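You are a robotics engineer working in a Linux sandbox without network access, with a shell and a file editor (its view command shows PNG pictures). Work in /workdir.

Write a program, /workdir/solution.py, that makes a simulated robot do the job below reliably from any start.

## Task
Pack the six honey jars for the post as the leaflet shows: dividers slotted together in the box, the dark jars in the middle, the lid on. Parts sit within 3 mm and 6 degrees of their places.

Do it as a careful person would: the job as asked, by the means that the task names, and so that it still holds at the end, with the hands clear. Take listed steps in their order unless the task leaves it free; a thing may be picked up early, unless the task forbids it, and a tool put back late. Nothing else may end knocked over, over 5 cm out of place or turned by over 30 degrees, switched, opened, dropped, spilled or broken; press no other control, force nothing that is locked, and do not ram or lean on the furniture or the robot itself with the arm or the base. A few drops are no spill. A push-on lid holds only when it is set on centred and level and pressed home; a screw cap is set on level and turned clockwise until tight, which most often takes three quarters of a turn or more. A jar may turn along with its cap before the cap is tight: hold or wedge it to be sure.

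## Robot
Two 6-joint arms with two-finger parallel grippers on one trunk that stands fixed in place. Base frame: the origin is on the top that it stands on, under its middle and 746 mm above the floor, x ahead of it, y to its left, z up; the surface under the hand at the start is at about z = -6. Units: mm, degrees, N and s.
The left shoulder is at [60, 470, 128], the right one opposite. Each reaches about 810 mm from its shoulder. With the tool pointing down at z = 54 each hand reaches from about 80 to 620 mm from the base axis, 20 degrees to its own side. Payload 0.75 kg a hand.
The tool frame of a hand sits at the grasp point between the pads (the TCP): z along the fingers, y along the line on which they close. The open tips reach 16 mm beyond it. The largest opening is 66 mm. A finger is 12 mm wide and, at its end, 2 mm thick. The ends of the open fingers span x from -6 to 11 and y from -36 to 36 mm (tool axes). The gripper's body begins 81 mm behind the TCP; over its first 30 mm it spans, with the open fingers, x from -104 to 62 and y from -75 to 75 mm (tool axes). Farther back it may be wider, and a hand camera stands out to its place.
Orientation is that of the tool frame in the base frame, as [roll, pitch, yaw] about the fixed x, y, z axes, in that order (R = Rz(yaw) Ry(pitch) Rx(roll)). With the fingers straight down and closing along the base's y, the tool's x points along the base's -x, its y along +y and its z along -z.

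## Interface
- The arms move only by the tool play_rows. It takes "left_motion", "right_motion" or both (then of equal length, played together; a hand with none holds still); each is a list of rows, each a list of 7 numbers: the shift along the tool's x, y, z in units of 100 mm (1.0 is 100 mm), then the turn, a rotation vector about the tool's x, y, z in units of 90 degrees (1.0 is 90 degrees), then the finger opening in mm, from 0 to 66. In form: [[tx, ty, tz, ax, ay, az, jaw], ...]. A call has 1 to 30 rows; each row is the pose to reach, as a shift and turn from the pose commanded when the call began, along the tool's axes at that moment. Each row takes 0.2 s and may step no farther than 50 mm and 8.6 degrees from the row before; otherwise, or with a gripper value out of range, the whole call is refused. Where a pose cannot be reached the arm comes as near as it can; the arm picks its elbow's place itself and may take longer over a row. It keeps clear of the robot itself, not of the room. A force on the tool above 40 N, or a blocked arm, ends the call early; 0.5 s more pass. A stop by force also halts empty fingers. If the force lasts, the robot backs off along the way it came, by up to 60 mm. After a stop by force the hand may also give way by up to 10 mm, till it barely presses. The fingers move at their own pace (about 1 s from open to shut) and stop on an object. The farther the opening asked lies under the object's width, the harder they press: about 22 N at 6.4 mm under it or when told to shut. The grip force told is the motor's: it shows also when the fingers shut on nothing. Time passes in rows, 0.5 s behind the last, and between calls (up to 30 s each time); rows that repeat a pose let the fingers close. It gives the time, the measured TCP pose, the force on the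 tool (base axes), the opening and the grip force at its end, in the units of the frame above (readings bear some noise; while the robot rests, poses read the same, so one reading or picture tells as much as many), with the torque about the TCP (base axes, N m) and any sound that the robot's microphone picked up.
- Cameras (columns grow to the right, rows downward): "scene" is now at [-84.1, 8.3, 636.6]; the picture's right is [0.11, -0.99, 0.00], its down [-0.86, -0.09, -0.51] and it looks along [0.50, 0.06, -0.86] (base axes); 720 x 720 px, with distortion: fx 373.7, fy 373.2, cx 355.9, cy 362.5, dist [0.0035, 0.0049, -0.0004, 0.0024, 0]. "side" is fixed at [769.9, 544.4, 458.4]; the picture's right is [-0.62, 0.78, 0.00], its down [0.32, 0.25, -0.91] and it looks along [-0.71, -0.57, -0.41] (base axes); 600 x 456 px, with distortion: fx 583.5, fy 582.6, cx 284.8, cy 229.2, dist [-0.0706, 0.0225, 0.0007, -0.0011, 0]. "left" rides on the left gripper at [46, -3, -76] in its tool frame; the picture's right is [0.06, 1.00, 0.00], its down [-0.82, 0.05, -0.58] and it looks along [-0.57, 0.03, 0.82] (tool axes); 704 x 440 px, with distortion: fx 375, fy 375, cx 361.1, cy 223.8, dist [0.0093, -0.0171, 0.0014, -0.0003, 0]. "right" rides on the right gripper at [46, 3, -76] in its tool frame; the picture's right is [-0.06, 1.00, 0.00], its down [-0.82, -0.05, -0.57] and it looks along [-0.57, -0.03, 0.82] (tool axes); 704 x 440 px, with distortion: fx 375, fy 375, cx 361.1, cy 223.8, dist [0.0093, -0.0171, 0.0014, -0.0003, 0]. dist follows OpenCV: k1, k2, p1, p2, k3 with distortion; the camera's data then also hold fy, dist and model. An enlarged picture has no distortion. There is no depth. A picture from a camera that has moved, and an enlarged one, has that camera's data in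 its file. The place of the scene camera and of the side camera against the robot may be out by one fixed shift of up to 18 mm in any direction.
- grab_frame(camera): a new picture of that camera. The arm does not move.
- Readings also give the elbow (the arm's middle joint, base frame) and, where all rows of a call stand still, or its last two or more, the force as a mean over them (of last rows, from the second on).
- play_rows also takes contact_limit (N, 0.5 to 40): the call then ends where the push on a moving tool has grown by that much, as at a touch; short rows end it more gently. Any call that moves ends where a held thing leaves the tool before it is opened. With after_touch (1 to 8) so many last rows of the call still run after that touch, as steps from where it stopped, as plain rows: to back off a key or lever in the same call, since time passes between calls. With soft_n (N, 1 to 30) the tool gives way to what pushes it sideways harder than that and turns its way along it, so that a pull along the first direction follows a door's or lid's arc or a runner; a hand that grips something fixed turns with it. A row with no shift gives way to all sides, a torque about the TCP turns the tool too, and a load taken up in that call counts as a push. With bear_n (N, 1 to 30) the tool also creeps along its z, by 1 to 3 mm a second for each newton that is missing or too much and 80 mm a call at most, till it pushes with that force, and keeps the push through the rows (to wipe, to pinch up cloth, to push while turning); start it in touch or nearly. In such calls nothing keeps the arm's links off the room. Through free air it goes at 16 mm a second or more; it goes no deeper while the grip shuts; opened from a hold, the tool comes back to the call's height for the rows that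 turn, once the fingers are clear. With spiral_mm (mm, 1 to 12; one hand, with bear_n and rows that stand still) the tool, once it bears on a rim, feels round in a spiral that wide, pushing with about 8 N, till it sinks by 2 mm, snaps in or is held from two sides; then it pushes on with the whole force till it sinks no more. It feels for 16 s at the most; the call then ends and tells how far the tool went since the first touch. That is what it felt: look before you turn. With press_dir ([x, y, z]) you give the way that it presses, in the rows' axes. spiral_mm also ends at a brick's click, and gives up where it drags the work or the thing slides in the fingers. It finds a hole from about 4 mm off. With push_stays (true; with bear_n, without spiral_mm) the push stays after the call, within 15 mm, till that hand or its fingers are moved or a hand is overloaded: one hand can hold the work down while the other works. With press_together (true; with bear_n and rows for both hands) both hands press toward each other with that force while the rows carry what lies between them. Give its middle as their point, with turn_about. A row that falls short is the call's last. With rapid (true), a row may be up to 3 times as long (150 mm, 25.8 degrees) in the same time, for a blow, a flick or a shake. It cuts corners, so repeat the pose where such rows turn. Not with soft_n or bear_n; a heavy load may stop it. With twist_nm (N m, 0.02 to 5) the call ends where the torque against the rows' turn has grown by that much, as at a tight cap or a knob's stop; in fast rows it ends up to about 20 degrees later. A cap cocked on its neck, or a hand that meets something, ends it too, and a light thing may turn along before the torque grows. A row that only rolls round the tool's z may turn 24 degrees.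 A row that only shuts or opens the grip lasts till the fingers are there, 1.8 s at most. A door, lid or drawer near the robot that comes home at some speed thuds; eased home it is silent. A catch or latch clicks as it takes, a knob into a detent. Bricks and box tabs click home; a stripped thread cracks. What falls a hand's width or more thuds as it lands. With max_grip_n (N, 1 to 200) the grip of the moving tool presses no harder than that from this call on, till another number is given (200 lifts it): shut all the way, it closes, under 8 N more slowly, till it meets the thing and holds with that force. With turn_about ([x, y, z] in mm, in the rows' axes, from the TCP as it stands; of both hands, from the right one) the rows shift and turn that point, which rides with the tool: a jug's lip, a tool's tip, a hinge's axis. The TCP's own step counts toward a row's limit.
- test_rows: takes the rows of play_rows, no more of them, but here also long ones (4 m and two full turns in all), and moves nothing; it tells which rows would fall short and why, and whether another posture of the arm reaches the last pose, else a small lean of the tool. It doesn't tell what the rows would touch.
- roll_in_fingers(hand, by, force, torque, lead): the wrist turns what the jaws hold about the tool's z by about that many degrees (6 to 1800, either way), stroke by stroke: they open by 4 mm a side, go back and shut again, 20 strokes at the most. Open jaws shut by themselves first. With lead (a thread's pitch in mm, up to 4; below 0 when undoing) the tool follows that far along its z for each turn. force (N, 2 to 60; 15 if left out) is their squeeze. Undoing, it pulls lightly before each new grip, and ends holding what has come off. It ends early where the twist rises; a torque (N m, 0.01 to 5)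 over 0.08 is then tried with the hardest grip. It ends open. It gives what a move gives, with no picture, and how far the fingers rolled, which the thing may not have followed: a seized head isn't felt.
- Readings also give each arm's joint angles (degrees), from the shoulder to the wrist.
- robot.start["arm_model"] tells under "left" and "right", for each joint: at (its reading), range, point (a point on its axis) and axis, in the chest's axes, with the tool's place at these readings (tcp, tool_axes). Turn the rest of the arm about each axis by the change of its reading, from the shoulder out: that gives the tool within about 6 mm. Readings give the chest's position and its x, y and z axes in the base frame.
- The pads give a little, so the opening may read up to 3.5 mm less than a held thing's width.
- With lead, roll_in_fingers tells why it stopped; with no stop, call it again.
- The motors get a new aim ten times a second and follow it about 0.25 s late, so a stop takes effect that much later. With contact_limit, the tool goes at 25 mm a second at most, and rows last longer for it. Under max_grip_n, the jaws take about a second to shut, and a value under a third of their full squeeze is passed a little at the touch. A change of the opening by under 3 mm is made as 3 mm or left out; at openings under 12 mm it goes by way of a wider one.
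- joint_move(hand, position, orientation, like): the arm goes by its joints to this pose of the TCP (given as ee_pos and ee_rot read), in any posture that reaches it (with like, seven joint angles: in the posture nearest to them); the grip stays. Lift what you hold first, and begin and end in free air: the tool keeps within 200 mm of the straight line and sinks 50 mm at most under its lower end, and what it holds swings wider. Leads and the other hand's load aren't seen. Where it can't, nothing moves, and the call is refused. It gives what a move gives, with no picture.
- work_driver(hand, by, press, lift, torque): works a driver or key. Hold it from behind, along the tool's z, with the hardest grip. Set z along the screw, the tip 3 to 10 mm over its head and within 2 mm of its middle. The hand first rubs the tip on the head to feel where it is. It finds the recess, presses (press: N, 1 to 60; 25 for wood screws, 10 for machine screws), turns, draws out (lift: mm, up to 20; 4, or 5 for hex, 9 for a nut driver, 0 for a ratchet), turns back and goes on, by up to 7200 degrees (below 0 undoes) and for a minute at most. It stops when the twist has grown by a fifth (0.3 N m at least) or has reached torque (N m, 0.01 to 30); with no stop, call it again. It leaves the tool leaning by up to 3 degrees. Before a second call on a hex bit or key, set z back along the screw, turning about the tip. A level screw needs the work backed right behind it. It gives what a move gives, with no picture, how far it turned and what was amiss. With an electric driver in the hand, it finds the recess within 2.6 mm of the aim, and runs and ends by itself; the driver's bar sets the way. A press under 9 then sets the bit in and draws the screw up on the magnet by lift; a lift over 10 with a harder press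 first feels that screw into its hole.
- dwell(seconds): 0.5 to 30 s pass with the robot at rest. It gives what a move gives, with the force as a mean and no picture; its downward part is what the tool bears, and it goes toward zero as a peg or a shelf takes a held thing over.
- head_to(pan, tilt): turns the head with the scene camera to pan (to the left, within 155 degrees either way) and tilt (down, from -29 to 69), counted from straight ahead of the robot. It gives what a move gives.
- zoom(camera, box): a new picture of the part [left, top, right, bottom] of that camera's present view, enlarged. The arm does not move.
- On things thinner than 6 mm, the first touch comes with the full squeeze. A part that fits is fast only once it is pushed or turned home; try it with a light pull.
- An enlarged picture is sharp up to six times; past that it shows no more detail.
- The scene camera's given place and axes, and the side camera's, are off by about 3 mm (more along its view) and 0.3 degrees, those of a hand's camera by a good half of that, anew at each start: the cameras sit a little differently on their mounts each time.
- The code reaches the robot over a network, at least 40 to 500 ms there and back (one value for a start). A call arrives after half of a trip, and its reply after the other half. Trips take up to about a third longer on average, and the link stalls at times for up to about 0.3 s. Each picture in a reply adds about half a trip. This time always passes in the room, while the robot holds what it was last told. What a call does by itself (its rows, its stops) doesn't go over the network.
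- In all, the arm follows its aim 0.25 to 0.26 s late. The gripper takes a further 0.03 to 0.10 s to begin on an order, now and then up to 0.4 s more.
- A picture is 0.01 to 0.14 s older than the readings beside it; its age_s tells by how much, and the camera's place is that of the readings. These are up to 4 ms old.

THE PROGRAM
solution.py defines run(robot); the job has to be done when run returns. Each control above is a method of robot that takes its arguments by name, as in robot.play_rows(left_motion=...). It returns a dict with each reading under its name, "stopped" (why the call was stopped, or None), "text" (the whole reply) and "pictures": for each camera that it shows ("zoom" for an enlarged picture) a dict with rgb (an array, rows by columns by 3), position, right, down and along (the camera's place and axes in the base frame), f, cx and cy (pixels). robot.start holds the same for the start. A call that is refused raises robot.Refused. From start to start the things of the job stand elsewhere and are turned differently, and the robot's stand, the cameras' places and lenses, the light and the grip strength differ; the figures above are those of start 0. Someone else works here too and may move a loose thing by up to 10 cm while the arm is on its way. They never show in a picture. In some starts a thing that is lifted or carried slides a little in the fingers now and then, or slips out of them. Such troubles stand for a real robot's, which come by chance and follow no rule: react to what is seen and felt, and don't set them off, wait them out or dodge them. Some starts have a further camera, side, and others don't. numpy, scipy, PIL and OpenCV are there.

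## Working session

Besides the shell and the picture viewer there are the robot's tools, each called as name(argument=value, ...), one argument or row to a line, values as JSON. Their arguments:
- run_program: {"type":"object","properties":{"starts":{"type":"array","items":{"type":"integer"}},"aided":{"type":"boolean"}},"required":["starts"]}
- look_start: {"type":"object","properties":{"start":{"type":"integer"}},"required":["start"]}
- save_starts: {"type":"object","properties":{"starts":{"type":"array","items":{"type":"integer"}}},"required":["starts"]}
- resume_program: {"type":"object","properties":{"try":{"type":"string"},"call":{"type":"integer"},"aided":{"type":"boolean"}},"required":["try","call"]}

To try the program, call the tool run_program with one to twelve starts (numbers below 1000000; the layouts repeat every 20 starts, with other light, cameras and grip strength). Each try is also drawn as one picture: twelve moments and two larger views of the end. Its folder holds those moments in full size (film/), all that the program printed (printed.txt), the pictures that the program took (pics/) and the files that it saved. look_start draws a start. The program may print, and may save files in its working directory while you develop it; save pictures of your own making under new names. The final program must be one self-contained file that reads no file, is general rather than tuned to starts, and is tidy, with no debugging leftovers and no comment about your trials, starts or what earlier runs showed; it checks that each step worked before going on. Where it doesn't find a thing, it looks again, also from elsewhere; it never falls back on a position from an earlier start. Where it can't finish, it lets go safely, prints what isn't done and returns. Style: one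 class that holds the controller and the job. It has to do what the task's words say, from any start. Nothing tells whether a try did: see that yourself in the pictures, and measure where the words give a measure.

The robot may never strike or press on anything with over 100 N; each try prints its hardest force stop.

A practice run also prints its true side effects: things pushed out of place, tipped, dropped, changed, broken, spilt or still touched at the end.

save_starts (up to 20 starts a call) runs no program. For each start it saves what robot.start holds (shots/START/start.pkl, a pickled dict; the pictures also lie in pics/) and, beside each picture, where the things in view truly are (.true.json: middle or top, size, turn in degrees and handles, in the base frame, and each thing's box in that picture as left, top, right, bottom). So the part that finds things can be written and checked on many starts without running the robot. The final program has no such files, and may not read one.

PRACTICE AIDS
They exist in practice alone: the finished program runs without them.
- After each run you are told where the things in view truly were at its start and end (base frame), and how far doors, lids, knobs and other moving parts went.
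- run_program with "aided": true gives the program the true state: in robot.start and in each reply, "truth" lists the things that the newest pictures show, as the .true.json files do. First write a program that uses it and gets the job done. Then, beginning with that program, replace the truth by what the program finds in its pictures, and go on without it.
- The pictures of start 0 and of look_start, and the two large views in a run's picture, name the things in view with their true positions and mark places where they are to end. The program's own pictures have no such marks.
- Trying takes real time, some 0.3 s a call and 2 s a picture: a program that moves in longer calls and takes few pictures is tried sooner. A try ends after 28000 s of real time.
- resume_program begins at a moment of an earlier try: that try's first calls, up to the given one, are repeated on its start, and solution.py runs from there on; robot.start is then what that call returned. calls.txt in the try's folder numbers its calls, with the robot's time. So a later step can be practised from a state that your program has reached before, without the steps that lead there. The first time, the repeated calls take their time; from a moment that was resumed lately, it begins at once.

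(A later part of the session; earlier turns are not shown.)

run_program(
  starts=[62,65,68,70,72,74,77,79,80,84,89,95],
  aided=true,
)

```text
start 62: the program ran to its end; ended at 779 s after 495 calls; force stops 0; side effects: none; picture: runs/035_start62/film.png
truly, at the start (base frame, mm): honey gift box middle [234.0, -11.0, 17.0], turned -169.0 degrees; long card divider middle [239.0, 235.0, 23.0], turned -92.0 degrees; short card divider middle [140.0, 238.0, 23.0], turned -92.0 degrees; short card divider middle [189.0, 237.0, 23.0], turned -92.0 degrees; green box lid middle [327.0, 232.0, 44.0], turned -92.0 degrees; light honey jar middle [273.0, -166.0, 38.0], turned 101.0 degrees; light honey jar middle [209.0, -262.0, 38.0], turned 101.0 degrees; light honey jar middle [354.0, -150.0, 38.0], turned 101.0 degrees; light honey jar middle [289.0, -246.0, 38.0], turned 101.0 degrees; dark honey jar middle [202.0, -167.0, 38.0], turned -96.0 degrees; dark honey jar middle [370.0, -230.0, 38.0], turned 101.0 degrees; honey pack leaflet middle [534.0, 43.0, 130.0], turned -87.0 degrees; jar board middle [281.0, -206.0, 1.0], turned -79.0 degrees; divider board middle [244.0, 235.0, 7.0], turned -92.0 degrees; small orange t-shirt middle [527.0, -391.0, 32.0], its own corners (two of the hem, then the upper outer ends) [[522.0, -435.0, -1.0], [499.0, -386.0, -1.0], [511.0, -276.0, -2.0], [586.0, -428.0, -2.0]], the middle of its top edge [525.0, -361.0, 53.0], 18% lying open
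truly, at the end (base frame, mm): honey gift box middle [233.0, -6.0, 17.0], turned -169.0 degrees; long card divider middle [233.0, -7.0, 19.0], turned 11.0 degrees; short card divider middle [259.0, -1.0, 19.0], turned -79.0 degrees; short card divider middle [207.0, -11.0, 19.0], turned -78.0 degrees; green box lid middle [234.0, -7.0, 60.0], turned 11.0 degrees; light honey jar middle [177.0, 10.0, 34.0], turned 118.0 degrees; light honey jar middle [289.0, -21.0, 34.0], turned 98.0 degrees; light honey jar middle [280.0, 30.0, 34.0], turned 112.0 degrees; light honey jar middle [186.0, -42.0, 34.0], turned 30.0 degrees; dark honey jar middle [239.0, -31.0, 34.0], turned 29.0 degrees; dark honey jar middle [228.0, 17.0, 34.0], turned 128.0 degrees; divider board middle [244.0, 235.0, 7.0], turned -92.0 degrees; jar board middle [281.0, -206.0, 1.0], turned -79.0 degrees; small orange t-shirt middle [527.0, -391.0, 32.0], its own corners (two of the hem, then the upper outer ends) [[522.0, -435.0, -1.0], [499.0, -386.0, -1.0], [511.0, -276.0, -2.0], [586.0, -428.0, -2.0]], the middle of its top edge [525.0, -361.0, 53.0], 18% lying open
Setback: TEST dark jar 2 0.6
Setback: the dark jar is no longer where it was seen
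Setback: TEST light jar 2 0.6
The jars are packed and the lid is on.
real 937 cpu 84

start 65: the program ran to its end; ended at 844 s after 1159 calls; force stops 0; side effects: jar is still touched; picture: runs/035_start65/film.png
truly, at the start (base frame, mm): honey gift box middle [212.0, 14.0, 13.0], turned 113.0 degrees; long card divider middle [205.0, 248.0, 19.0], turned -83.0 degrees; short card divider middle [106.0, 236.0, 19.0], turned -83.0 degrees; short card divider middle [155.0, 242.0, 19.0], turned -83.0 degrees; green box lid middle [292.0, 258.0, 39.0], turned -83.0 degrees; light honey jar middle [216.0, -193.0, 34.0], turned 95.0 degrees; light honey jar middle [141.0, -281.0, 34.0], turned 95.0 degrees; light honey jar middle [298.0, -186.0, 34.0], turned 95.0 degrees; light honey jar middle [223.0, -274.0, 34.0], turned 95.0 degrees; dark honey jar middle [151.0, -192.0, 34.0], turned 107.0 degrees; dark honey jar middle [305.0, -268.0, 34.0], turned 95.0 degrees; honey pack leaflet middle [490.0, 39.0, 126.0], turned -89.0 degrees; jar board middle [219.0, -233.0, -3.0], turned -85.0 degrees; small orange t-shirt middle [467.0, -405.0, 27.0], its own corners (two of the hem, then the upper outer ends) [[474.0, -361.0, -6.0], [494.0, -411.0, -5.0], [478.0, -520.0, -6.0], [409.0, -366.0, -6.0]], the middle of its top edge [467.0, -434.0, 49.0], 18% lying open; divider board middle [210.0, 249.0, 3.0], turned -83.0 degrees
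truly, at the end (base frame, mm): honey gift box middle [212.0, 16.0, 13.0], turned 113.0 degrees; long card divider middle [212.0, 16.0, 15.0], turned -67.0 degrees; short card divider middle [202.0, 40.0, 15.0], turned 23.0 degrees; short card divider middle [222.0, -8.0, 15.0], turned 23.0 degrees; green box lid middle [292.0, 258.0, 39.0], turned -83.0 degrees; light honey jar middle [216.0, 73.0, 30.0], turned 102.0 degrees; light honey jar middle [209.0, -42.0, 30.0], turned -94.0 degrees; light honey jar middle [168.0, 52.0, 30.0], turned 136.0 degrees; light honey jar middle [19.0, -77.0, 16.0], turned -50.0 degrees; dark honey jar middle [235.0, 26.0, 30.0], turned 99.0 degrees; dark honey jar middle [188.0, 6.0, 30.0], turned 121.0 degrees; jar board middle [220.0, -233.0, -3.0], turned -85.0 degrees; divider board middle [210.0, 249.0, 3.0], turned -83.0 degrees
Setback: TEST light jar 1 0.8
Setback: TEST light jar 3 0.0
Setback: stopped in row 6 (right hand): the held thing left the tool; the commanded pose is now the measured one
Setback: the right hand falls short
Setback: the left hand falls short
Setback: the right hand falls short
Setback: the right hand falls short
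Setback: the right hand falls short
Setback: the right hand falls short
Setback: the right hand falls short
Setback: the right hand falls short
Setback: the right hand falls short
Setback: the right hand falls short
Setback: the right hand falls short
Setback: the right hand falls short
Not done: light jar 4, lid on top
real 1153 cpu 138

start 68: the program ran to its end; ended at 761 s after 528 calls; force stops 0; side effects: none; picture: runs/035_start68/film.png
truly, at the start (base frame, mm): honey gift box middle [132.0, -6.0, 20.0], turned 92.0 degrees; long card divider middle [192.0, 225.0, 26.0], turned -91.0 degrees; short card divider middle [92.0, 228.0, 26.0], turned -91.0 degrees; short card divider middle [142.0, 226.0, 26.0], turned -91.0 degrees; green box lid middle [280.0, 223.0, 46.0], turned -91.0 degrees; light honey jar middle [207.0, -188.0, 41.0], turned 84.0 degrees; light honey jar middle [117.0, -261.0, 41.0], turned 84.0 degrees; light honey jar middle [289.0, -197.0, 41.0], turned 84.0 degrees; light honey jar middle [198.0, -269.0, 41.0], turned 84.0 degrees; dark honey jar middle [125.0, -179.0, 41.0], turned 84.0 degrees; dark honey jar middle [259.0, -302.0, 41.0], turned 84.0 degrees; honey pack leaflet middle [458.0, -24.0, 132.0], turned -89.0 degrees; divider board middle [197.0, 225.0, 10.0], turned -91.0 degrees; jar board middle [203.0, -229.0, 4.0], turned -96.0 degrees; small orange t-shirt middle [433.0, -451.0, 34.0], its own corners (two of the hem, then the upper outer ends) [[426.0, -494.0, 1.0], [406.0, -445.0, 2.0], [423.0, -335.0, 1.0], [491.0, -490.0, 1.0]], the middle of its top edge [433.0, -421.0, 56.0], 18% lying open
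truly, at the end (base frame, mm): honey gift box middle [133.0, -4.0, 20.0], turned 92.0 degrees; long card divider middle [133.0, -4.0, 22.0], turned -88.0 degrees; short card divider middle [134.0, -30.0, 22.0], turned 2.0 degrees; green box lid middle [133.0, -4.0, 62.0], turned -88.0 degrees; light honey jar middle [162.0, -54.0, 37.0], turned 128.0 degrees; light honey jar middle [157.0, 48.0, 37.0], turned 57.0 degrees; light honey jar middle [110.0, -56.0, 37.0], turned 129.0 degrees; light honey jar middle [105.0, 45.0, 37.0], turned 87.0 degrees; dark honey jar middle [106.0, -4.0, 37.0], turned 40.0 degrees; dark honey jar middle [157.0, -2.0, 37.0], turned 84.0 degrees; small orange t-shirt middle [433.0, -451.0, 34.0], its own corners (two of the hem, then the upper outer ends) [[426.0, -494.0, 1.0], [406.0, -445.0, 2.0], [423.0, -335.0, 1.0], [491.0, -490.0, 1.0]], the middle of its top edge [433.0, -421.0, 56.0], 18% lying open; divider board middle [197.0, 225.0, 10.0], turned -91.0 degrees; jar board middle [203.0, -229.0, 4.0], turned -96.0 degrees
Setback: TEST light jar 1 -0.1
Setback: TEST light jar 2 0.4
Setback: the light jar is no longer where it was seen
Setback: TEST lid on top 0.7
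The jars are packed and the lid is on.
real 962 cpu 75

start 70: the program ran to its end; ended at 459 s after 370 calls; force stops 0; side effects: none; picture: runs/035_start70/film.png
truly, at the start (base frame, mm): honey gift box middle [239.0, 17.0, 10.0], turned -156.0 degrees; long card divider middle [294.0, 232.0, 16.0], turned -95.0 degrees; short card divider middle [194.0, 241.0, 16.0], turned -95.0 degrees; short card divider middle [244.0, 237.0, 16.0], turned -95.0 degrees; green box lid middle [381.0, 225.0, 37.0], turned -95.0 degrees; light honey jar middle [253.0, -168.0, 31.0], turned 17.0 degrees; light honey jar middle [195.0, -258.0, 31.0], turned 97.0 degrees; light honey jar middle [348.0, -158.0, 31.0], turned 97.0 degrees; light honey jar middle [276.0, -248.0, 31.0], turned 97.0 degrees; dark honey jar middle [185.0, -176.0, 31.0], turned 97.0 degrees; dark honey jar middle [368.0, -277.0, 31.0], turned 1.0 degrees; jar board middle [271.0, -208.0, -6.0], turned -83.0 degrees; divider board middle [299.0, 232.0, 0.0], turned -95.0 degrees; honey pack leaflet middle [558.0, 11.0, 123.0], turned -95.0 degrees; small orange t-shirt middle [490.0, -418.0, 25.0], its own corners (two of the hem, then the upper outer ends) [[479.0, -461.0, -9.0], [464.0, -409.0, -8.0], [490.0, -302.0, -9.0], [544.0, -462.0, -9.0]], the middle of its top edge [493.0, -388.0, 46.0], 18% lying open
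truly, at the end (base frame, mm): honey gift box middle [239.0, 18.0, 10.0], turned -156.0 degrees; long card divider middle [239.0, 18.0, 12.0], turned -156.0 degrees; short card divider middle [262.0, 29.0, 12.0], turned -66.0 degrees; short card divider middle [215.0, 7.0, 12.0], turned -66.0 degrees; green box lid middle [382.0, 225.0, 37.0], turned -95.0 degrees; light honey jar middle [253.0, -168.0, 31.0], turned 17.0 degrees; light honey jar middle [194.0, -258.0, 31.0], turned 97.0 degrees; light honey jar middle [348.0, -157.0, 31.0], turned 97.0 degrees; light honey jar middle [276.0, -248.0, 31.0], turned 96.0 degrees; dark honey jar middle [227.0, 42.0, 27.0], turned 104.0 degrees; dark honey jar middle [298.0, -180.0, 36.0], turned -4.0 degrees; jar board middle [271.0, -208.0, -6.0], turned -83.0 degrees; divider board middle [299.0, 232.0, 0.0], turned -95.0 degrees; small orange t-shirt middle [490.0, -418.0, 25.0], its own corners (two of the hem, then the upper outer ends) [[479.0, -461.0, -9.0], [464.0, -409.0, -8.0], [490.0, -302.0, -9.0], [544.0, -462.0, -9.0]], the middle of its top edge [493.0, -388.0, 46.0], 18% lying open
Setback: TEST dark jar 1 0.3
Setback: the dark jar is no longer where it was seen
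Setback: the dark jar is no longer where it was seen
Setback: the dark jar is no longer where it was seen
Setback: the dark jar is no longer where it was seen
Setback: the dark jar is no longer where it was seen
Setback: the dark jar is no longer where it was seen
Setback: the dark jar is no longer where it was seen
Not done: dark jar 2, light jar 1, light jar 2, light jar 3, light jar 4, lid on top
real 586 cpu 70

start 72: the program ran to its end; ended at 596 s after 412 calls; force stops 0; side effects: none; picture: runs/035_start72/film.png
truly, at the start (base frame, mm): honey gift box middle [221.0, 30.0, 17.0], turned 21.0 degrees; long card divider middle [268.0, 260.0, 23.0], turned -89.0 degrees; short card divider middle [168.0, 258.0, 23.0], turned -89.0 degrees; short card divider middle [218.0, 259.0, 23.0], turned -89.0 degrees; green box lid middle [356.0, 261.0, 44.0], turned -89.0 degrees; light honey jar middle [269.0, -167.0, 38.0], turned 88.0 degrees; light honey jar middle [184.0, -247.0, 38.0], turned 88.0 degrees; light honey jar middle [351.0, -170.0, 38.0], turned 88.0 degrees; light honey jar middle [266.0, -249.0, 38.0], turned 88.0 degrees; dark honey jar middle [187.0, -151.0, 38.0], turned -31.0 degrees; dark honey jar middle [365.0, -273.0, 38.0], turned 101.0 degrees; jar board middle [268.0, -208.0, 1.0], turned -92.0 degrees; honey pack leaflet middle [534.0, 26.0, 130.0], turned -91.0 degrees; divider board middle [273.0, 260.0, 7.0], turned -89.0 degrees; small orange t-shirt middle [498.0, -401.0, 32.0], its own corners (two of the hem, then the upper outer ends) [[506.0, -357.0, -1.0], [525.0, -408.0, -1.0], [506.0, -517.0, -2.0], [441.0, -360.0, -2.0]], the middle of its top edge [497.0, -431.0, 54.0], 18% lying open
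truly, at the end (base frame, mm): honey gift box middle [221.0, 30.0, 17.0], turned 21.0 degrees; long card divider middle [221.0, 30.0, 19.0], turned 22.0 degrees; short card divider middle [246.0, 40.0, 19.0], turned -69.0 degrees; short card divider middle [197.0, 21.0, 19.0], turned -69.0 degrees; green box lid middle [222.0, 29.0, 60.0], turned 22.0 degrees; light honey jar middle [163.0, 35.0, 34.0], turned 110.0 degrees; light honey jar middle [183.0, -13.0, 34.0], turned 99.0 degrees; light honey jar middle [280.0, 24.0, 34.0], turned 120.0 degrees; light honey jar middle [259.0, 73.0, 34.0], turned 105.0 degrees; dark honey jar middle [231.0, 6.0, 34.0], turned -23.0 degrees; dark honey jar middle [212.0, 55.0, 34.0], turned 137.0 degrees; divider board middle [273.0, 260.0, 7.0], turned -89.0 degrees; jar board middle [268.0, -208.0, 1.0], turned -92.0 degrees; small orange t-shirt middle [498.0, -401.0, 32.0], its own corners (two of the hem, then the upper outer ends) [[506.0, -357.0, -1.0], [525.0, -408.0, -1.0], [506.0, -517.0, -2.0], [441.0, -360.0, -2.0]], the middle of its top edge [497.0, -431.0, 54.0], 18% lying open
Setback: TEST dark jar 2 0.1
Setback: TEST light jar 1 0.8
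The jars are packed and the lid is on.
real 787 cpu 59

start 74: the program ran to its end; ended at 678 s after 577 calls; force stops 0; side effects: none; picture: runs/035_start74/film.png
truly, at the start (base frame, mm): honey gift box middle [232.0, 0.0, 20.0], turned 157.0 degrees; long card divider middle [266.0, 235.0, 26.0], turned -89.0 degrees; short card divider middle [166.0, 233.0, 26.0], turned -89.0 degrees; short card divider middle [216.0, 234.0, 26.0], turned -89.0 degrees; green box lid middle [354.0, 236.0, 46.0], turned -89.0 degrees; light honey jar middle [294.0, -203.0, 41.0], turned 87.0 degrees; light honey jar middle [208.0, -280.0, 41.0], turned 87.0 degrees; light honey jar middle [376.0, -207.0, 41.0], turned 87.0 degrees; light honey jar middle [290.0, -284.0, 41.0], turned 87.0 degrees; dark honey jar middle [212.0, -165.0, 41.0], turned 144.0 degrees; dark honey jar middle [404.0, -305.0, 41.0], turned -42.0 degrees; honey pack leaflet middle [554.0, 125.0, 132.0], turned -89.0 degrees; jar board middle [292.0, -243.0, 4.0], turned -93.0 degrees; divider board middle [271.0, 235.0, 10.0], turned -89.0 degrees; small orange t-shirt middle [545.0, -429.0, 34.0], its own corners (two of the hem, then the upper outer ends) [[539.0, -473.0, 1.0], [517.0, -424.0, 1.0], [531.0, -314.0, 1.0], [603.0, -467.0, 1.0]], the middle of its top edge [544.0, -399.0, 56.0], 18% lying open
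truly, at the end (base frame, mm): honey gift box middle [253.0, 28.0, 20.0], turned 145.0 degrees; long card divider middle [253.0, 27.0, 22.0], turned -35.0 degrees; short card divider middle [232.0, 42.0, 22.0], turned -126.0 degrees; short card divider middle [274.0, 12.0, 22.0], turned -125.0 degrees; green box lid middle [253.0, 27.0, 62.0], turned -35.0 degrees; light honey jar middle [282.0, -24.0, 37.0], turned 124.0 degrees; light honey jar middle [311.0, 19.0, 37.0], turned -74.0 degrees; light honey jar middle [226.0, 79.0, 37.0], turned 76.0 degrees; light honey jar middle [196.0, 36.0, 37.0], turned 77.0 degrees; dark honey jar middle [270.0, 47.0, 37.0], turned 132.0 degrees; dark honey jar middle [239.0, 5.0, 37.0], turned -22.0 degrees; jar board middle [292.0, -244.0, 4.0], turned -93.0 degrees; divider board middle [270.0, 235.0, 10.0], turned -89.0 degrees; small orange t-shirt middle [545.0, -429.0, 34.0], its own corners (two of the hem, then the upper outer ends) [[539.0, -473.0, 1.0], [517.0, -424.0, 1.0], [531.0, -314.0, 1.0], [603.0, -467.0, 1.0]], the middle of its top edge [544.0, -399.0, 56.0], 18% lying open; honey pack leaflet middle [554.0, 125.0, 132.0], turned -89.0 degrees
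truly, parts that move: right window handle turns from 0 (shut) to 90 (open) degrees: 0 at the start, 0 to 0 on the way, 0 at the end
Setback: TEST light jar 1 -0.0
Setback: stopped in row 5 (right hand): the held thing left the tool; the commanded pose is now the measured one
Setback: TEST light jar 2 0.4
Setback: stopped in row 4 (right hand): the held thing left the tool; the commanded pose is now the measured one
Setback: stopped in row 7 (right hand): the held thing left the tool; the commanded pose is now the measured one
The jars are packed and the lid is on.
real 899 cpu 89

start 77: the program ran to its end; ended at 668 s after 426 calls; force stops 0; side effects: none; picture: runs/035_start77/film.png
truly, at the start (base frame, mm): honey gift box middle [217.0, 14.0, 18.0], turned -89.0 degrees; long card divider middle [269.0, 255.0, 24.0], turned -103.0 degrees; short card divider middle [172.0, 278.0, 24.0], turned -103.0 degrees; short card divider middle [220.0, 266.0, 24.0], turned -103.0 degrees; green box lid middle [355.0, 235.0, 45.0], turned -103.0 degrees; light honey jar middle [271.0, -161.0, 39.0], turned 82.0 degrees; light honey jar middle [178.0, -230.0, 39.0], turned 82.0 degrees; light honey jar middle [353.0, -172.0, 39.0], turned 82.0 degrees; light honey jar middle [260.0, -242.0, 39.0], turned 82.0 degrees; dark honey jar middle [200.0, -128.0, 39.0], turned -61.0 degrees; dark honey jar middle [341.0, -254.0, 39.0], turned 82.0 degrees; divider board middle [274.0, 254.0, 8.0], turned -103.0 degrees; honey pack leaflet middle [542.0, -14.0, 131.0], turned -94.0 degrees; jar board middle [266.0, -201.0, 2.0], turned -98.0 degrees; small orange t-shirt middle [485.0, -413.0, 30.0], its own corners (two of the hem, then the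 upper outer ends) [[564.0, -413.0, 0.0], [492.0, -417.0, 0.0], [442.0, -312.0, -1.0], [535.0, -493.0, -1.0]], the middle of its top edge [403.0, -385.0, 3.0], 20% lying open
truly, at the end (base frame, mm): honey gift box middle [218.0, 18.0, 18.0], turned -89.0 degrees; long card divider middle [218.0, 18.0, 20.0], turned -89.0 degrees; short card divider middle [217.0, 43.0, 20.0], turned 1.0 degrees; short card divider middle [218.0, -8.0, 20.0], turned 1.0 degrees; green box lid middle [218.0, 18.0, 61.0], turned -89.0 degrees; light honey jar middle [192.0, -33.0, 35.0], turned 97.0 degrees; light honey jar middle [242.0, 71.0, 35.0], turned 21.0 degrees; light honey jar middle [191.0, 70.0, 35.0], turned 112.0 degrees; light honey jar middle [244.0, -33.0, 35.0], turned 63.0 degrees; dark honey jar middle [244.0, 18.0, 35.0], turned -92.0 degrees; dark honey jar middle [191.0, 16.0, 35.0], turned 129.0 degrees; divider board middle [273.0, 254.0, 8.0], turned -103.0 degrees; jar board middle [266.0, -201.0, 2.0], turned -98.0 degrees; small orange t-shirt middle [485.0, -413.0, 30.0], its own corners (two of the hem, then the upper outer ends) [[564.0, -413.0, 0.0], [492.0, -417.0, 0.0], [442.0, -312.0, -1.0], [535.0, -493.0, -1.0]], the middle of its top edge [403.0, -385.0, 3.0], 20% lying open
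Setback: TEST light jar 1 0.5
Setback: TEST light jar 3 -0.0
The jars are packed and the lid is on.
real 857 cpu 64

start 79: the program ran to its end; ended at 762 s after 716 calls; force stops 0; side effects: none; picture: runs/035_start79/film.png
truly, at the start (base frame, mm): honey gift box middle [268.0, -16.0, 19.0], turned -91.0 degrees; long card divider middle [296.0, 245.0, 25.0], turned -98.0 degrees; short card divider middle [197.0, 259.0, 25.0], turned -98.0 degrees; short card divider middle [246.0, 252.0, 25.0], turned -98.0 degrees; green box lid middle [383.0, 233.0, 46.0], turned -98.0 degrees; light honey jar middle [316.0, -183.0, 40.0], turned 81.0 degrees; light honey jar middle [223.0, -252.0, 40.0], turned 81.0 degrees; light honey jar middle [397.0, -195.0, 40.0], turned 81.0 degrees; light honey jar middle [304.0, -264.0, 40.0], turned 81.0 degrees; dark honey jar middle [235.0, -171.0, 40.0], turned 81.0 degrees; dark honey jar middle [385.0, -277.0, 40.0], turned 81.0 degrees; jar board middle [310.0, -224.0, 3.0], turned -99.0 degrees; divider board middle [301.0, 245.0, 9.0], turned -98.0 degrees; honey pack leaflet middle [571.0, 25.0, 132.0], turned -91.0 degrees; small orange t-shirt middle [540.0, -396.0, 34.0], its own corners (two of the hem, then the upper outer ends) [[548.0, -353.0, 1.0], [567.0, -403.0, 1.0], [548.0, -512.0, 0.0], [483.0, -356.0, 0.0]], the middle of its top edge [540.0, -426.0, 55.0], 18% lying open
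truly, at the end (base frame, mm): honey gift box middle [268.0, -13.0, 19.0], turned -91.0 degrees; long card divider middle [269.0, -13.0, 21.0], turned -91.0 degrees; short card divider middle [269.0, 13.0, 21.0], turned 0.0 degrees; short card divider middle [268.0, -39.0, 21.0], turned -1.0 degrees; green box lid middle [268.0, -14.0, 62.0], turned -91.0 degrees; light honey jar middle [245.0, 39.0, 36.0], turned 111.0 degrees; light honey jar middle [242.0, -65.0, 36.0], turned 96.0 degrees; light honey jar middle [294.0, -65.0, 36.0], turned 68.0 degrees; light honey jar middle [295.0, 39.0, 36.0], turned 80.0 degrees; dark honey jar middle [243.0, -14.0, 36.0], turned 96.0 degrees; dark honey jar middle [293.0, -14.0, 36.0], turned 131.0 degrees; divider board middle [299.0, 245.0, 9.0], turned -98.0 degrees; jar board middle [310.0, -224.0, 3.0], turned -99.0 degrees; small orange t-shirt middle [540.0, -396.0, 34.0], its own corners (two of the hem, then the upper outer ends) [[548.0, -353.0, 1.0], [567.0, -403.0, 1.0], [548.0, -512.0, 0.0], [483.0, -356.0, 0.0]], the middle of its top edge [540.0, -426.0, 55.0], 18% lying open
Setback: TEST dark jar 1 0.1
Setback: stopped in row 7 (right hand): the held thing left the tool; the commanded pose is now the measured one
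Setback: stopped in row 5 (right hand): the held thing left the tool; the commanded pose is now the measured one
Setback: TEST light jar 3 0.4
Setback: TEST light jar 4 0.6
The jars are packed and the lid is on.
real 963 cpu 88

start 80: the program ran to its end; ended at 632 s after 514 calls; force stops 0; side effects: none; picture: runs/035_start80/film.png
truly, at the start (base frame, mm): honey gift box middle [169.0, 65.0, 11.0], turned 94.0 degrees; long card divider middle [264.0, 277.0, 17.0], turned -91.0 degrees; short card divider middle [164.0, 278.0, 17.0], turned -91.0 degrees; short card divider middle [214.0, 278.0, 17.0], turned -91.0 degrees; green box lid middle [352.0, 276.0, 38.0], turned -91.0 degrees; light honey jar middle [237.0, -133.0, 32.0], turned 89.0 degrees; light honey jar middle [154.0, -214.0, 32.0], turned 89.0 degrees; light honey jar middle [319.0, -134.0, 32.0], turned 89.0 degrees; light honey jar middle [236.0, -215.0, 32.0], turned 89.0 degrees; dark honey jar middle [155.0, -132.0, 32.0], turned 89.0 degrees; dark honey jar middle [304.0, -247.0, 32.0], turned 46.0 degrees; jar board middle [236.0, -174.0, -5.0], turned -91.0 degrees; divider board middle [269.0, 277.0, 1.0], turned -91.0 degrees; honey pack leaflet middle [518.0, 30.0, 124.0], turned -93.0 degrees; small orange t-shirt middle [464.0, -401.0, 26.0], its own corners (two of the hem, then the upper outer ends) [[454.0, -444.0, -7.0], [437.0, -393.0, -7.0], [461.0, -285.0, -8.0], [519.0, -444.0, -8.0]], the middle of its top edge [466.0, -371.0, 48.0], 18% lying open
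truly, at the end (base frame, mm): honey gift box middle [170.0, 67.0, 11.0], turned 94.0 degrees; long card divider middle [170.0, 67.0, 13.0], turned -86.0 degrees; short card divider middle [168.0, 92.0, 13.0], turned 3.0 degrees; short card divider middle [171.0, 41.0, 13.0], turned 4.0 degrees; green box lid middle [170.0, 66.0, 54.0], turned -86.0 degrees; light honey jar middle [148.0, 14.0, 28.0], turned 111.0 degrees; light honey jar middle [200.0, 16.0, 28.0], turned 153.0 degrees; light honey jar middle [142.0, 116.0, 28.0], turned 153.0 degrees; light honey jar middle [193.0, 118.0, 28.0], turned 120.0 degrees; dark honey jar middle [145.0, 64.0, 28.0], turned 93.0 degrees; dark honey jar middle [194.0, 69.0, 28.0], turned 50.0 degrees; divider board middle [269.0, 277.0, 1.0], turned -91.0 degrees; small orange t-shirt middle [464.0, -401.0, 26.0], its own corners (two of the hem, then the upper outer ends) [[454.0, -444.0, -7.0], [437.0, -393.0, -7.0], [461.0, -285.0, -8.0], [519.0, -444.0, -8.0]], the middle of its top edge [466.0, -371.0, 48.0], 18% lying open; jar board middle [236.0, -174.0, -5.0], turned -91.0 degrees
Setback: TEST light jar 1 0.1
Setback: TEST light jar 3 -0.0
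Setback: TEST light jar 4 -0.1
The jars are packed and the lid is on.
real 861 cpu 71

start 84: the program ran to its end; ended at 620 s after 471 calls; force stops 0; side effects: none; picture: runs/035_start84/film.png
truly, at the start (base frame, mm): honey gift box middle [233.0, 52.0, 15.0], turned -96.0 degrees; long card divider middle [283.0, 256.0, 21.0], turned -94.0 degrees; short card divider middle [183.0, 263.0, 21.0], turned -94.0 degrees; short card divider middle [233.0, 259.0, 21.0], turned -94.0 degrees; green box lid middle [371.0, 250.0, 42.0], turned -94.0 degrees; light honey jar middle [276.0, -124.0, 36.0], turned 95.0 degrees; light honey jar middle [201.0, -213.0, 36.0], turned 95.0 degrees; light honey jar middle [358.0, -117.0, 36.0], turned 95.0 degrees; light honey jar middle [283.0, -206.0, 36.0], turned 95.0 degrees; dark honey jar middle [194.0, -131.0, 36.0], turned 95.0 degrees; dark honey jar middle [358.0, -228.0, 36.0], turned -94.0 degrees; jar board middle [279.0, -165.0, -1.0], turned -85.0 degrees; honey pack leaflet middle [542.0, 47.0, 128.0], turned -93.0 degrees; divider board middle [288.0, 256.0, 5.0], turned -94.0 degrees; small orange t-shirt middle [499.0, -399.0, 30.0], its own corners (two of the hem, then the upper outer ends) [[490.0, -443.0, -4.0], [473.0, -392.0, -3.0], [496.0, -283.0, -4.0], [555.0, -442.0, -4.0]], the middle of its top edge [501.0, -370.0, 51.0], 18% lying open
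truly, at the end (base frame, mm): honey gift box middle [233.0, 55.0, 15.0], turned -96.0 degrees; long card divider middle [233.0, 55.0, 17.0], turned -96.0 degrees; short card divider middle [236.0, 81.0, 17.0], turned -6.0 degrees; short card divider middle [230.0, 29.0, 17.0], turned -6.0 degrees; green box lid middle [233.0, 54.0, 58.0], turned -96.0 degrees; light honey jar middle [212.0, 108.0, 32.0], turned 151.0 degrees; light honey jar middle [264.0, 102.0, 32.0], turned -164.0 degrees; light honey jar middle [203.0, 6.0, 32.0], turned 154.0 degrees; light honey jar middle [254.0, 0.0, 32.0], turned 136.0 degrees; dark honey jar middle [207.0, 56.0, 32.0], turned 104.0 degrees; dark honey jar middle [258.0, 52.0, 32.0], turned -85.0 degrees; divider board middle [287.0, 256.0, 5.0], turned -94.0 degrees; small orange t-shirt middle [499.0, -399.0, 30.0], its own corners (two of the hem, then the upper outer ends) [[490.0, -443.0, -4.0], [473.0, -392.0, -3.0], [496.0, -283.0, -4.0], [555.0, -442.0, -4.0]], the middle of its top edge [501.0, -370.0, 51.0], 18% lying open; jar board middle [279.0, -165.0, -1.0], turned -85.0 degrees
Setback: TEST light jar 1 0.0
Setback: TEST light jar 2 0.4
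Setback: TEST light jar 3 0.6
The jars are packed and the lid is on.
real 821 cpu 65

start 89: the program ran to its end; ended at 629 s after 588 calls; force stops 0; side effects: none; picture: runs/035_start89/film.png
truly, at the start (base frame, mm): honey gift box middle [132.0, 12.0, 17.0], turned 95.0 degrees; long card divider middle [202.0, 234.0, 23.0], turned -93.0 degrees; short card divider middle [103.0, 239.0, 23.0], turned -93.0 degrees; short card divider middle [152.0, 236.0, 23.0], turned -93.0 degrees; green box lid middle [290.0, 230.0, 44.0], turned -93.0 degrees; light honey jar middle [216.0, -193.0, 38.0], turned 90.0 degrees; light honey jar middle [144.0, -285.0, 38.0], turned -91.0 degrees; light honey jar middle [298.0, -193.0, 38.0], turned 90.0 degrees; light honey jar middle [216.0, -275.0, 38.0], turned 90.0 degrees; dark honey jar middle [132.0, -170.0, 38.0], turned 153.0 degrees; dark honey jar middle [278.0, -293.0, 38.0], turned 179.0 degrees; honey pack leaflet middle [478.0, -12.0, 130.0], turned -93.0 degrees; divider board middle [207.0, 234.0, 7.0], turned -93.0 degrees; jar board middle [216.0, -234.0, 1.0], turned -90.0 degrees; small orange t-shirt middle [428.0, -417.0, 32.0], its own corners (two of the hem, then the upper outer ends) [[438.0, -374.0, -1.0], [455.0, -425.0, -1.0], [433.0, -533.0, -2.0], [373.0, -375.0, -2.0]], the middle of its top edge [427.0, -447.0, 53.0], 18% lying open
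truly, at the end (base frame, mm): honey gift box middle [131.0, 18.0, 17.0], turned 96.0 degrees; long card divider middle [132.0, 17.0, 19.0], turned -84.0 degrees; short card divider middle [128.0, 44.0, 19.0], turned 6.0 degrees; short card divider middle [134.0, -9.0, 19.0], turned 5.0 degrees; green box lid middle [132.0, 17.0, 60.0], turned -84.0 degrees; light honey jar middle [152.0, 72.0, 34.0], turned 81.0 degrees; light honey jar middle [102.0, 67.0, 34.0], turned 21.0 degrees; light honey jar middle [110.0, -35.0, 34.0], turned 81.0 degrees; light honey jar middle [163.0, -32.0, 34.0], turned -42.0 degrees; dark honey jar middle [159.0, 20.0, 34.0], turned 142.0 degrees; dark honey jar middle [105.0, 15.0, 34.0], turned -163.0 degrees; divider board middle [207.0, 234.0, 7.0], turned -93.0 degrees; small orange t-shirt middle [428.0, -417.0, 32.0], its own corners (two of the hem, then the upper outer ends) [[438.0, -374.0, -1.0], [455.0, -425.0, -1.0], [433.0, -533.0, -2.0], [373.0, -375.0, -2.0]], the middle of its top edge [427.0, -447.0, 53.0], 18% lying open; jar board middle [216.0, -234.0, 1.0], turned -90.0 degrees
Setback: TEST dark jar 2 0.2
Setback: TEST light jar 1 -0.1
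Setback: stopped in row 7 (right hand): the held thing left the tool; the commanded pose is now the measured one
Setback: stopped in row 8 (right hand): the held thing left the tool; the commanded pose is now the measured one
The jars are packed and the lid is on.
real 870 cpu 89

start 95: the program ran to its end; ended at 714 s after 473 calls; force stops 0; side effects: none; picture: runs/035_start95/film.png
truly, at the start (base frame, mm): honey gift box middle [133.0, -39.0, 20.0], turned 85.0 degrees; long card divider middle [146.0, 184.0, 26.0], turned -84.0 degrees; short card divider middle [47.0, 174.0, 26.0], turned -84.0 degrees; short card divider middle [97.0, 179.0, 26.0], turned -84.0 degrees; green box lid middle [234.0, 193.0, 46.0], turned -84.0 degrees; light honey jar middle [179.0, -190.0, 41.0], turned 93.0 degrees; light honey jar middle [100.0, -276.0, 41.0], turned 93.0 degrees; light honey jar middle [261.0, -187.0, 41.0], turned 93.0 degrees; light honey jar middle [182.0, -272.0, 41.0], turned 93.0 degrees; dark honey jar middle [97.0, -194.0, 41.0], turned 93.0 degrees; dark honey jar middle [271.0, -308.0, 41.0], turned 34.0 degrees; jar board middle [180.0, -231.0, 4.0], turned -87.0 degrees; small orange t-shirt middle [432.0, -435.0, 31.0], its own corners (two of the hem, then the upper outer ends) [[510.0, -426.0, 1.0], [439.0, -438.0, 1.0], [378.0, -339.0, 1.0], [490.0, -509.0, 1.0]], the middle of its top edge [347.0, -416.0, 5.0], 20% lying open; honey pack leaflet middle [441.0, -28.0, 132.0], turned -86.0 degrees; divider board middle [151.0, 184.0, 10.0], turned -84.0 degrees
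truly, at the end (base frame, mm): honey gift box middle [133.0, -35.0, 20.0], turned 85.0 degrees; long card divider middle [133.0, -35.0, 22.0], turned -96.0 degrees; short card divider middle [136.0, -8.0, 22.0], turned -5.0 degrees; short card divider middle [130.0, -60.0, 22.0], turned -5.0 degrees; green box lid middle [133.0, -36.0, 62.0], turned -95.0 degrees; light honey jar middle [102.0, -84.0, 37.0], turned 133.0 degrees; light honey jar middle [155.0, -89.0, 37.0], turned 64.0 degrees; light honey jar middle [112.0, 19.0, 37.0], turned 103.0 degrees; light honey jar middle [164.0, 14.0, 37.0], turned 73.0 degrees; dark honey jar middle [107.0, -32.0, 37.0], turned 38.0 degrees; dark honey jar middle [158.0, -36.0, 37.0], turned 51.0 degrees; small orange t-shirt middle [432.0, -435.0, 31.0], its own corners (two of the hem, then the upper outer ends) [[510.0, -426.0, 1.0], [439.0, -438.0, 1.0], [378.0, -339.0, 1.0], [490.0, -509.0, 1.0]], the middle of its top edge [347.0, -416.0, 5.0], 20% lying open; jar board middle [180.0, -231.0, 4.0], turned -87.0 degrees; divider board middle [152.0, 185.0, 10.0], turned -84.0 degrees; honey pack leaflet middle [441.0, -28.0, 132.0], turned -86.0 degrees
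Setback: TEST dark jar 1 0.0
Setback: TEST dark jar 2 -0.0
Setback: TEST light jar 3 0.6
The jars are packed and the lid is on.
real 886 cpu 65
```

```bash
cd /workdir && ls && wc -l src/* && ls runs | tail -20
```

```text
dev
pics
runs
shots
solution.py
src
start0
  223 src/00_head.py
  261 src/10_shapes.py
   16 src/20_class.py
  249 src/25_arm.py
  168 src/30_fit.py
  322 src/40_see.py
  392 src/50_job.py
 1631 total
032_start61
032_start64
032_start71
032_start73
032_start75
032_start78
033_start75
034_start64
035_start62
035_start65
035_start68
035_start70
035_start72
035_start74
035_start77
035_start79
035_start80
035_start84
035_start89
035_start95
```

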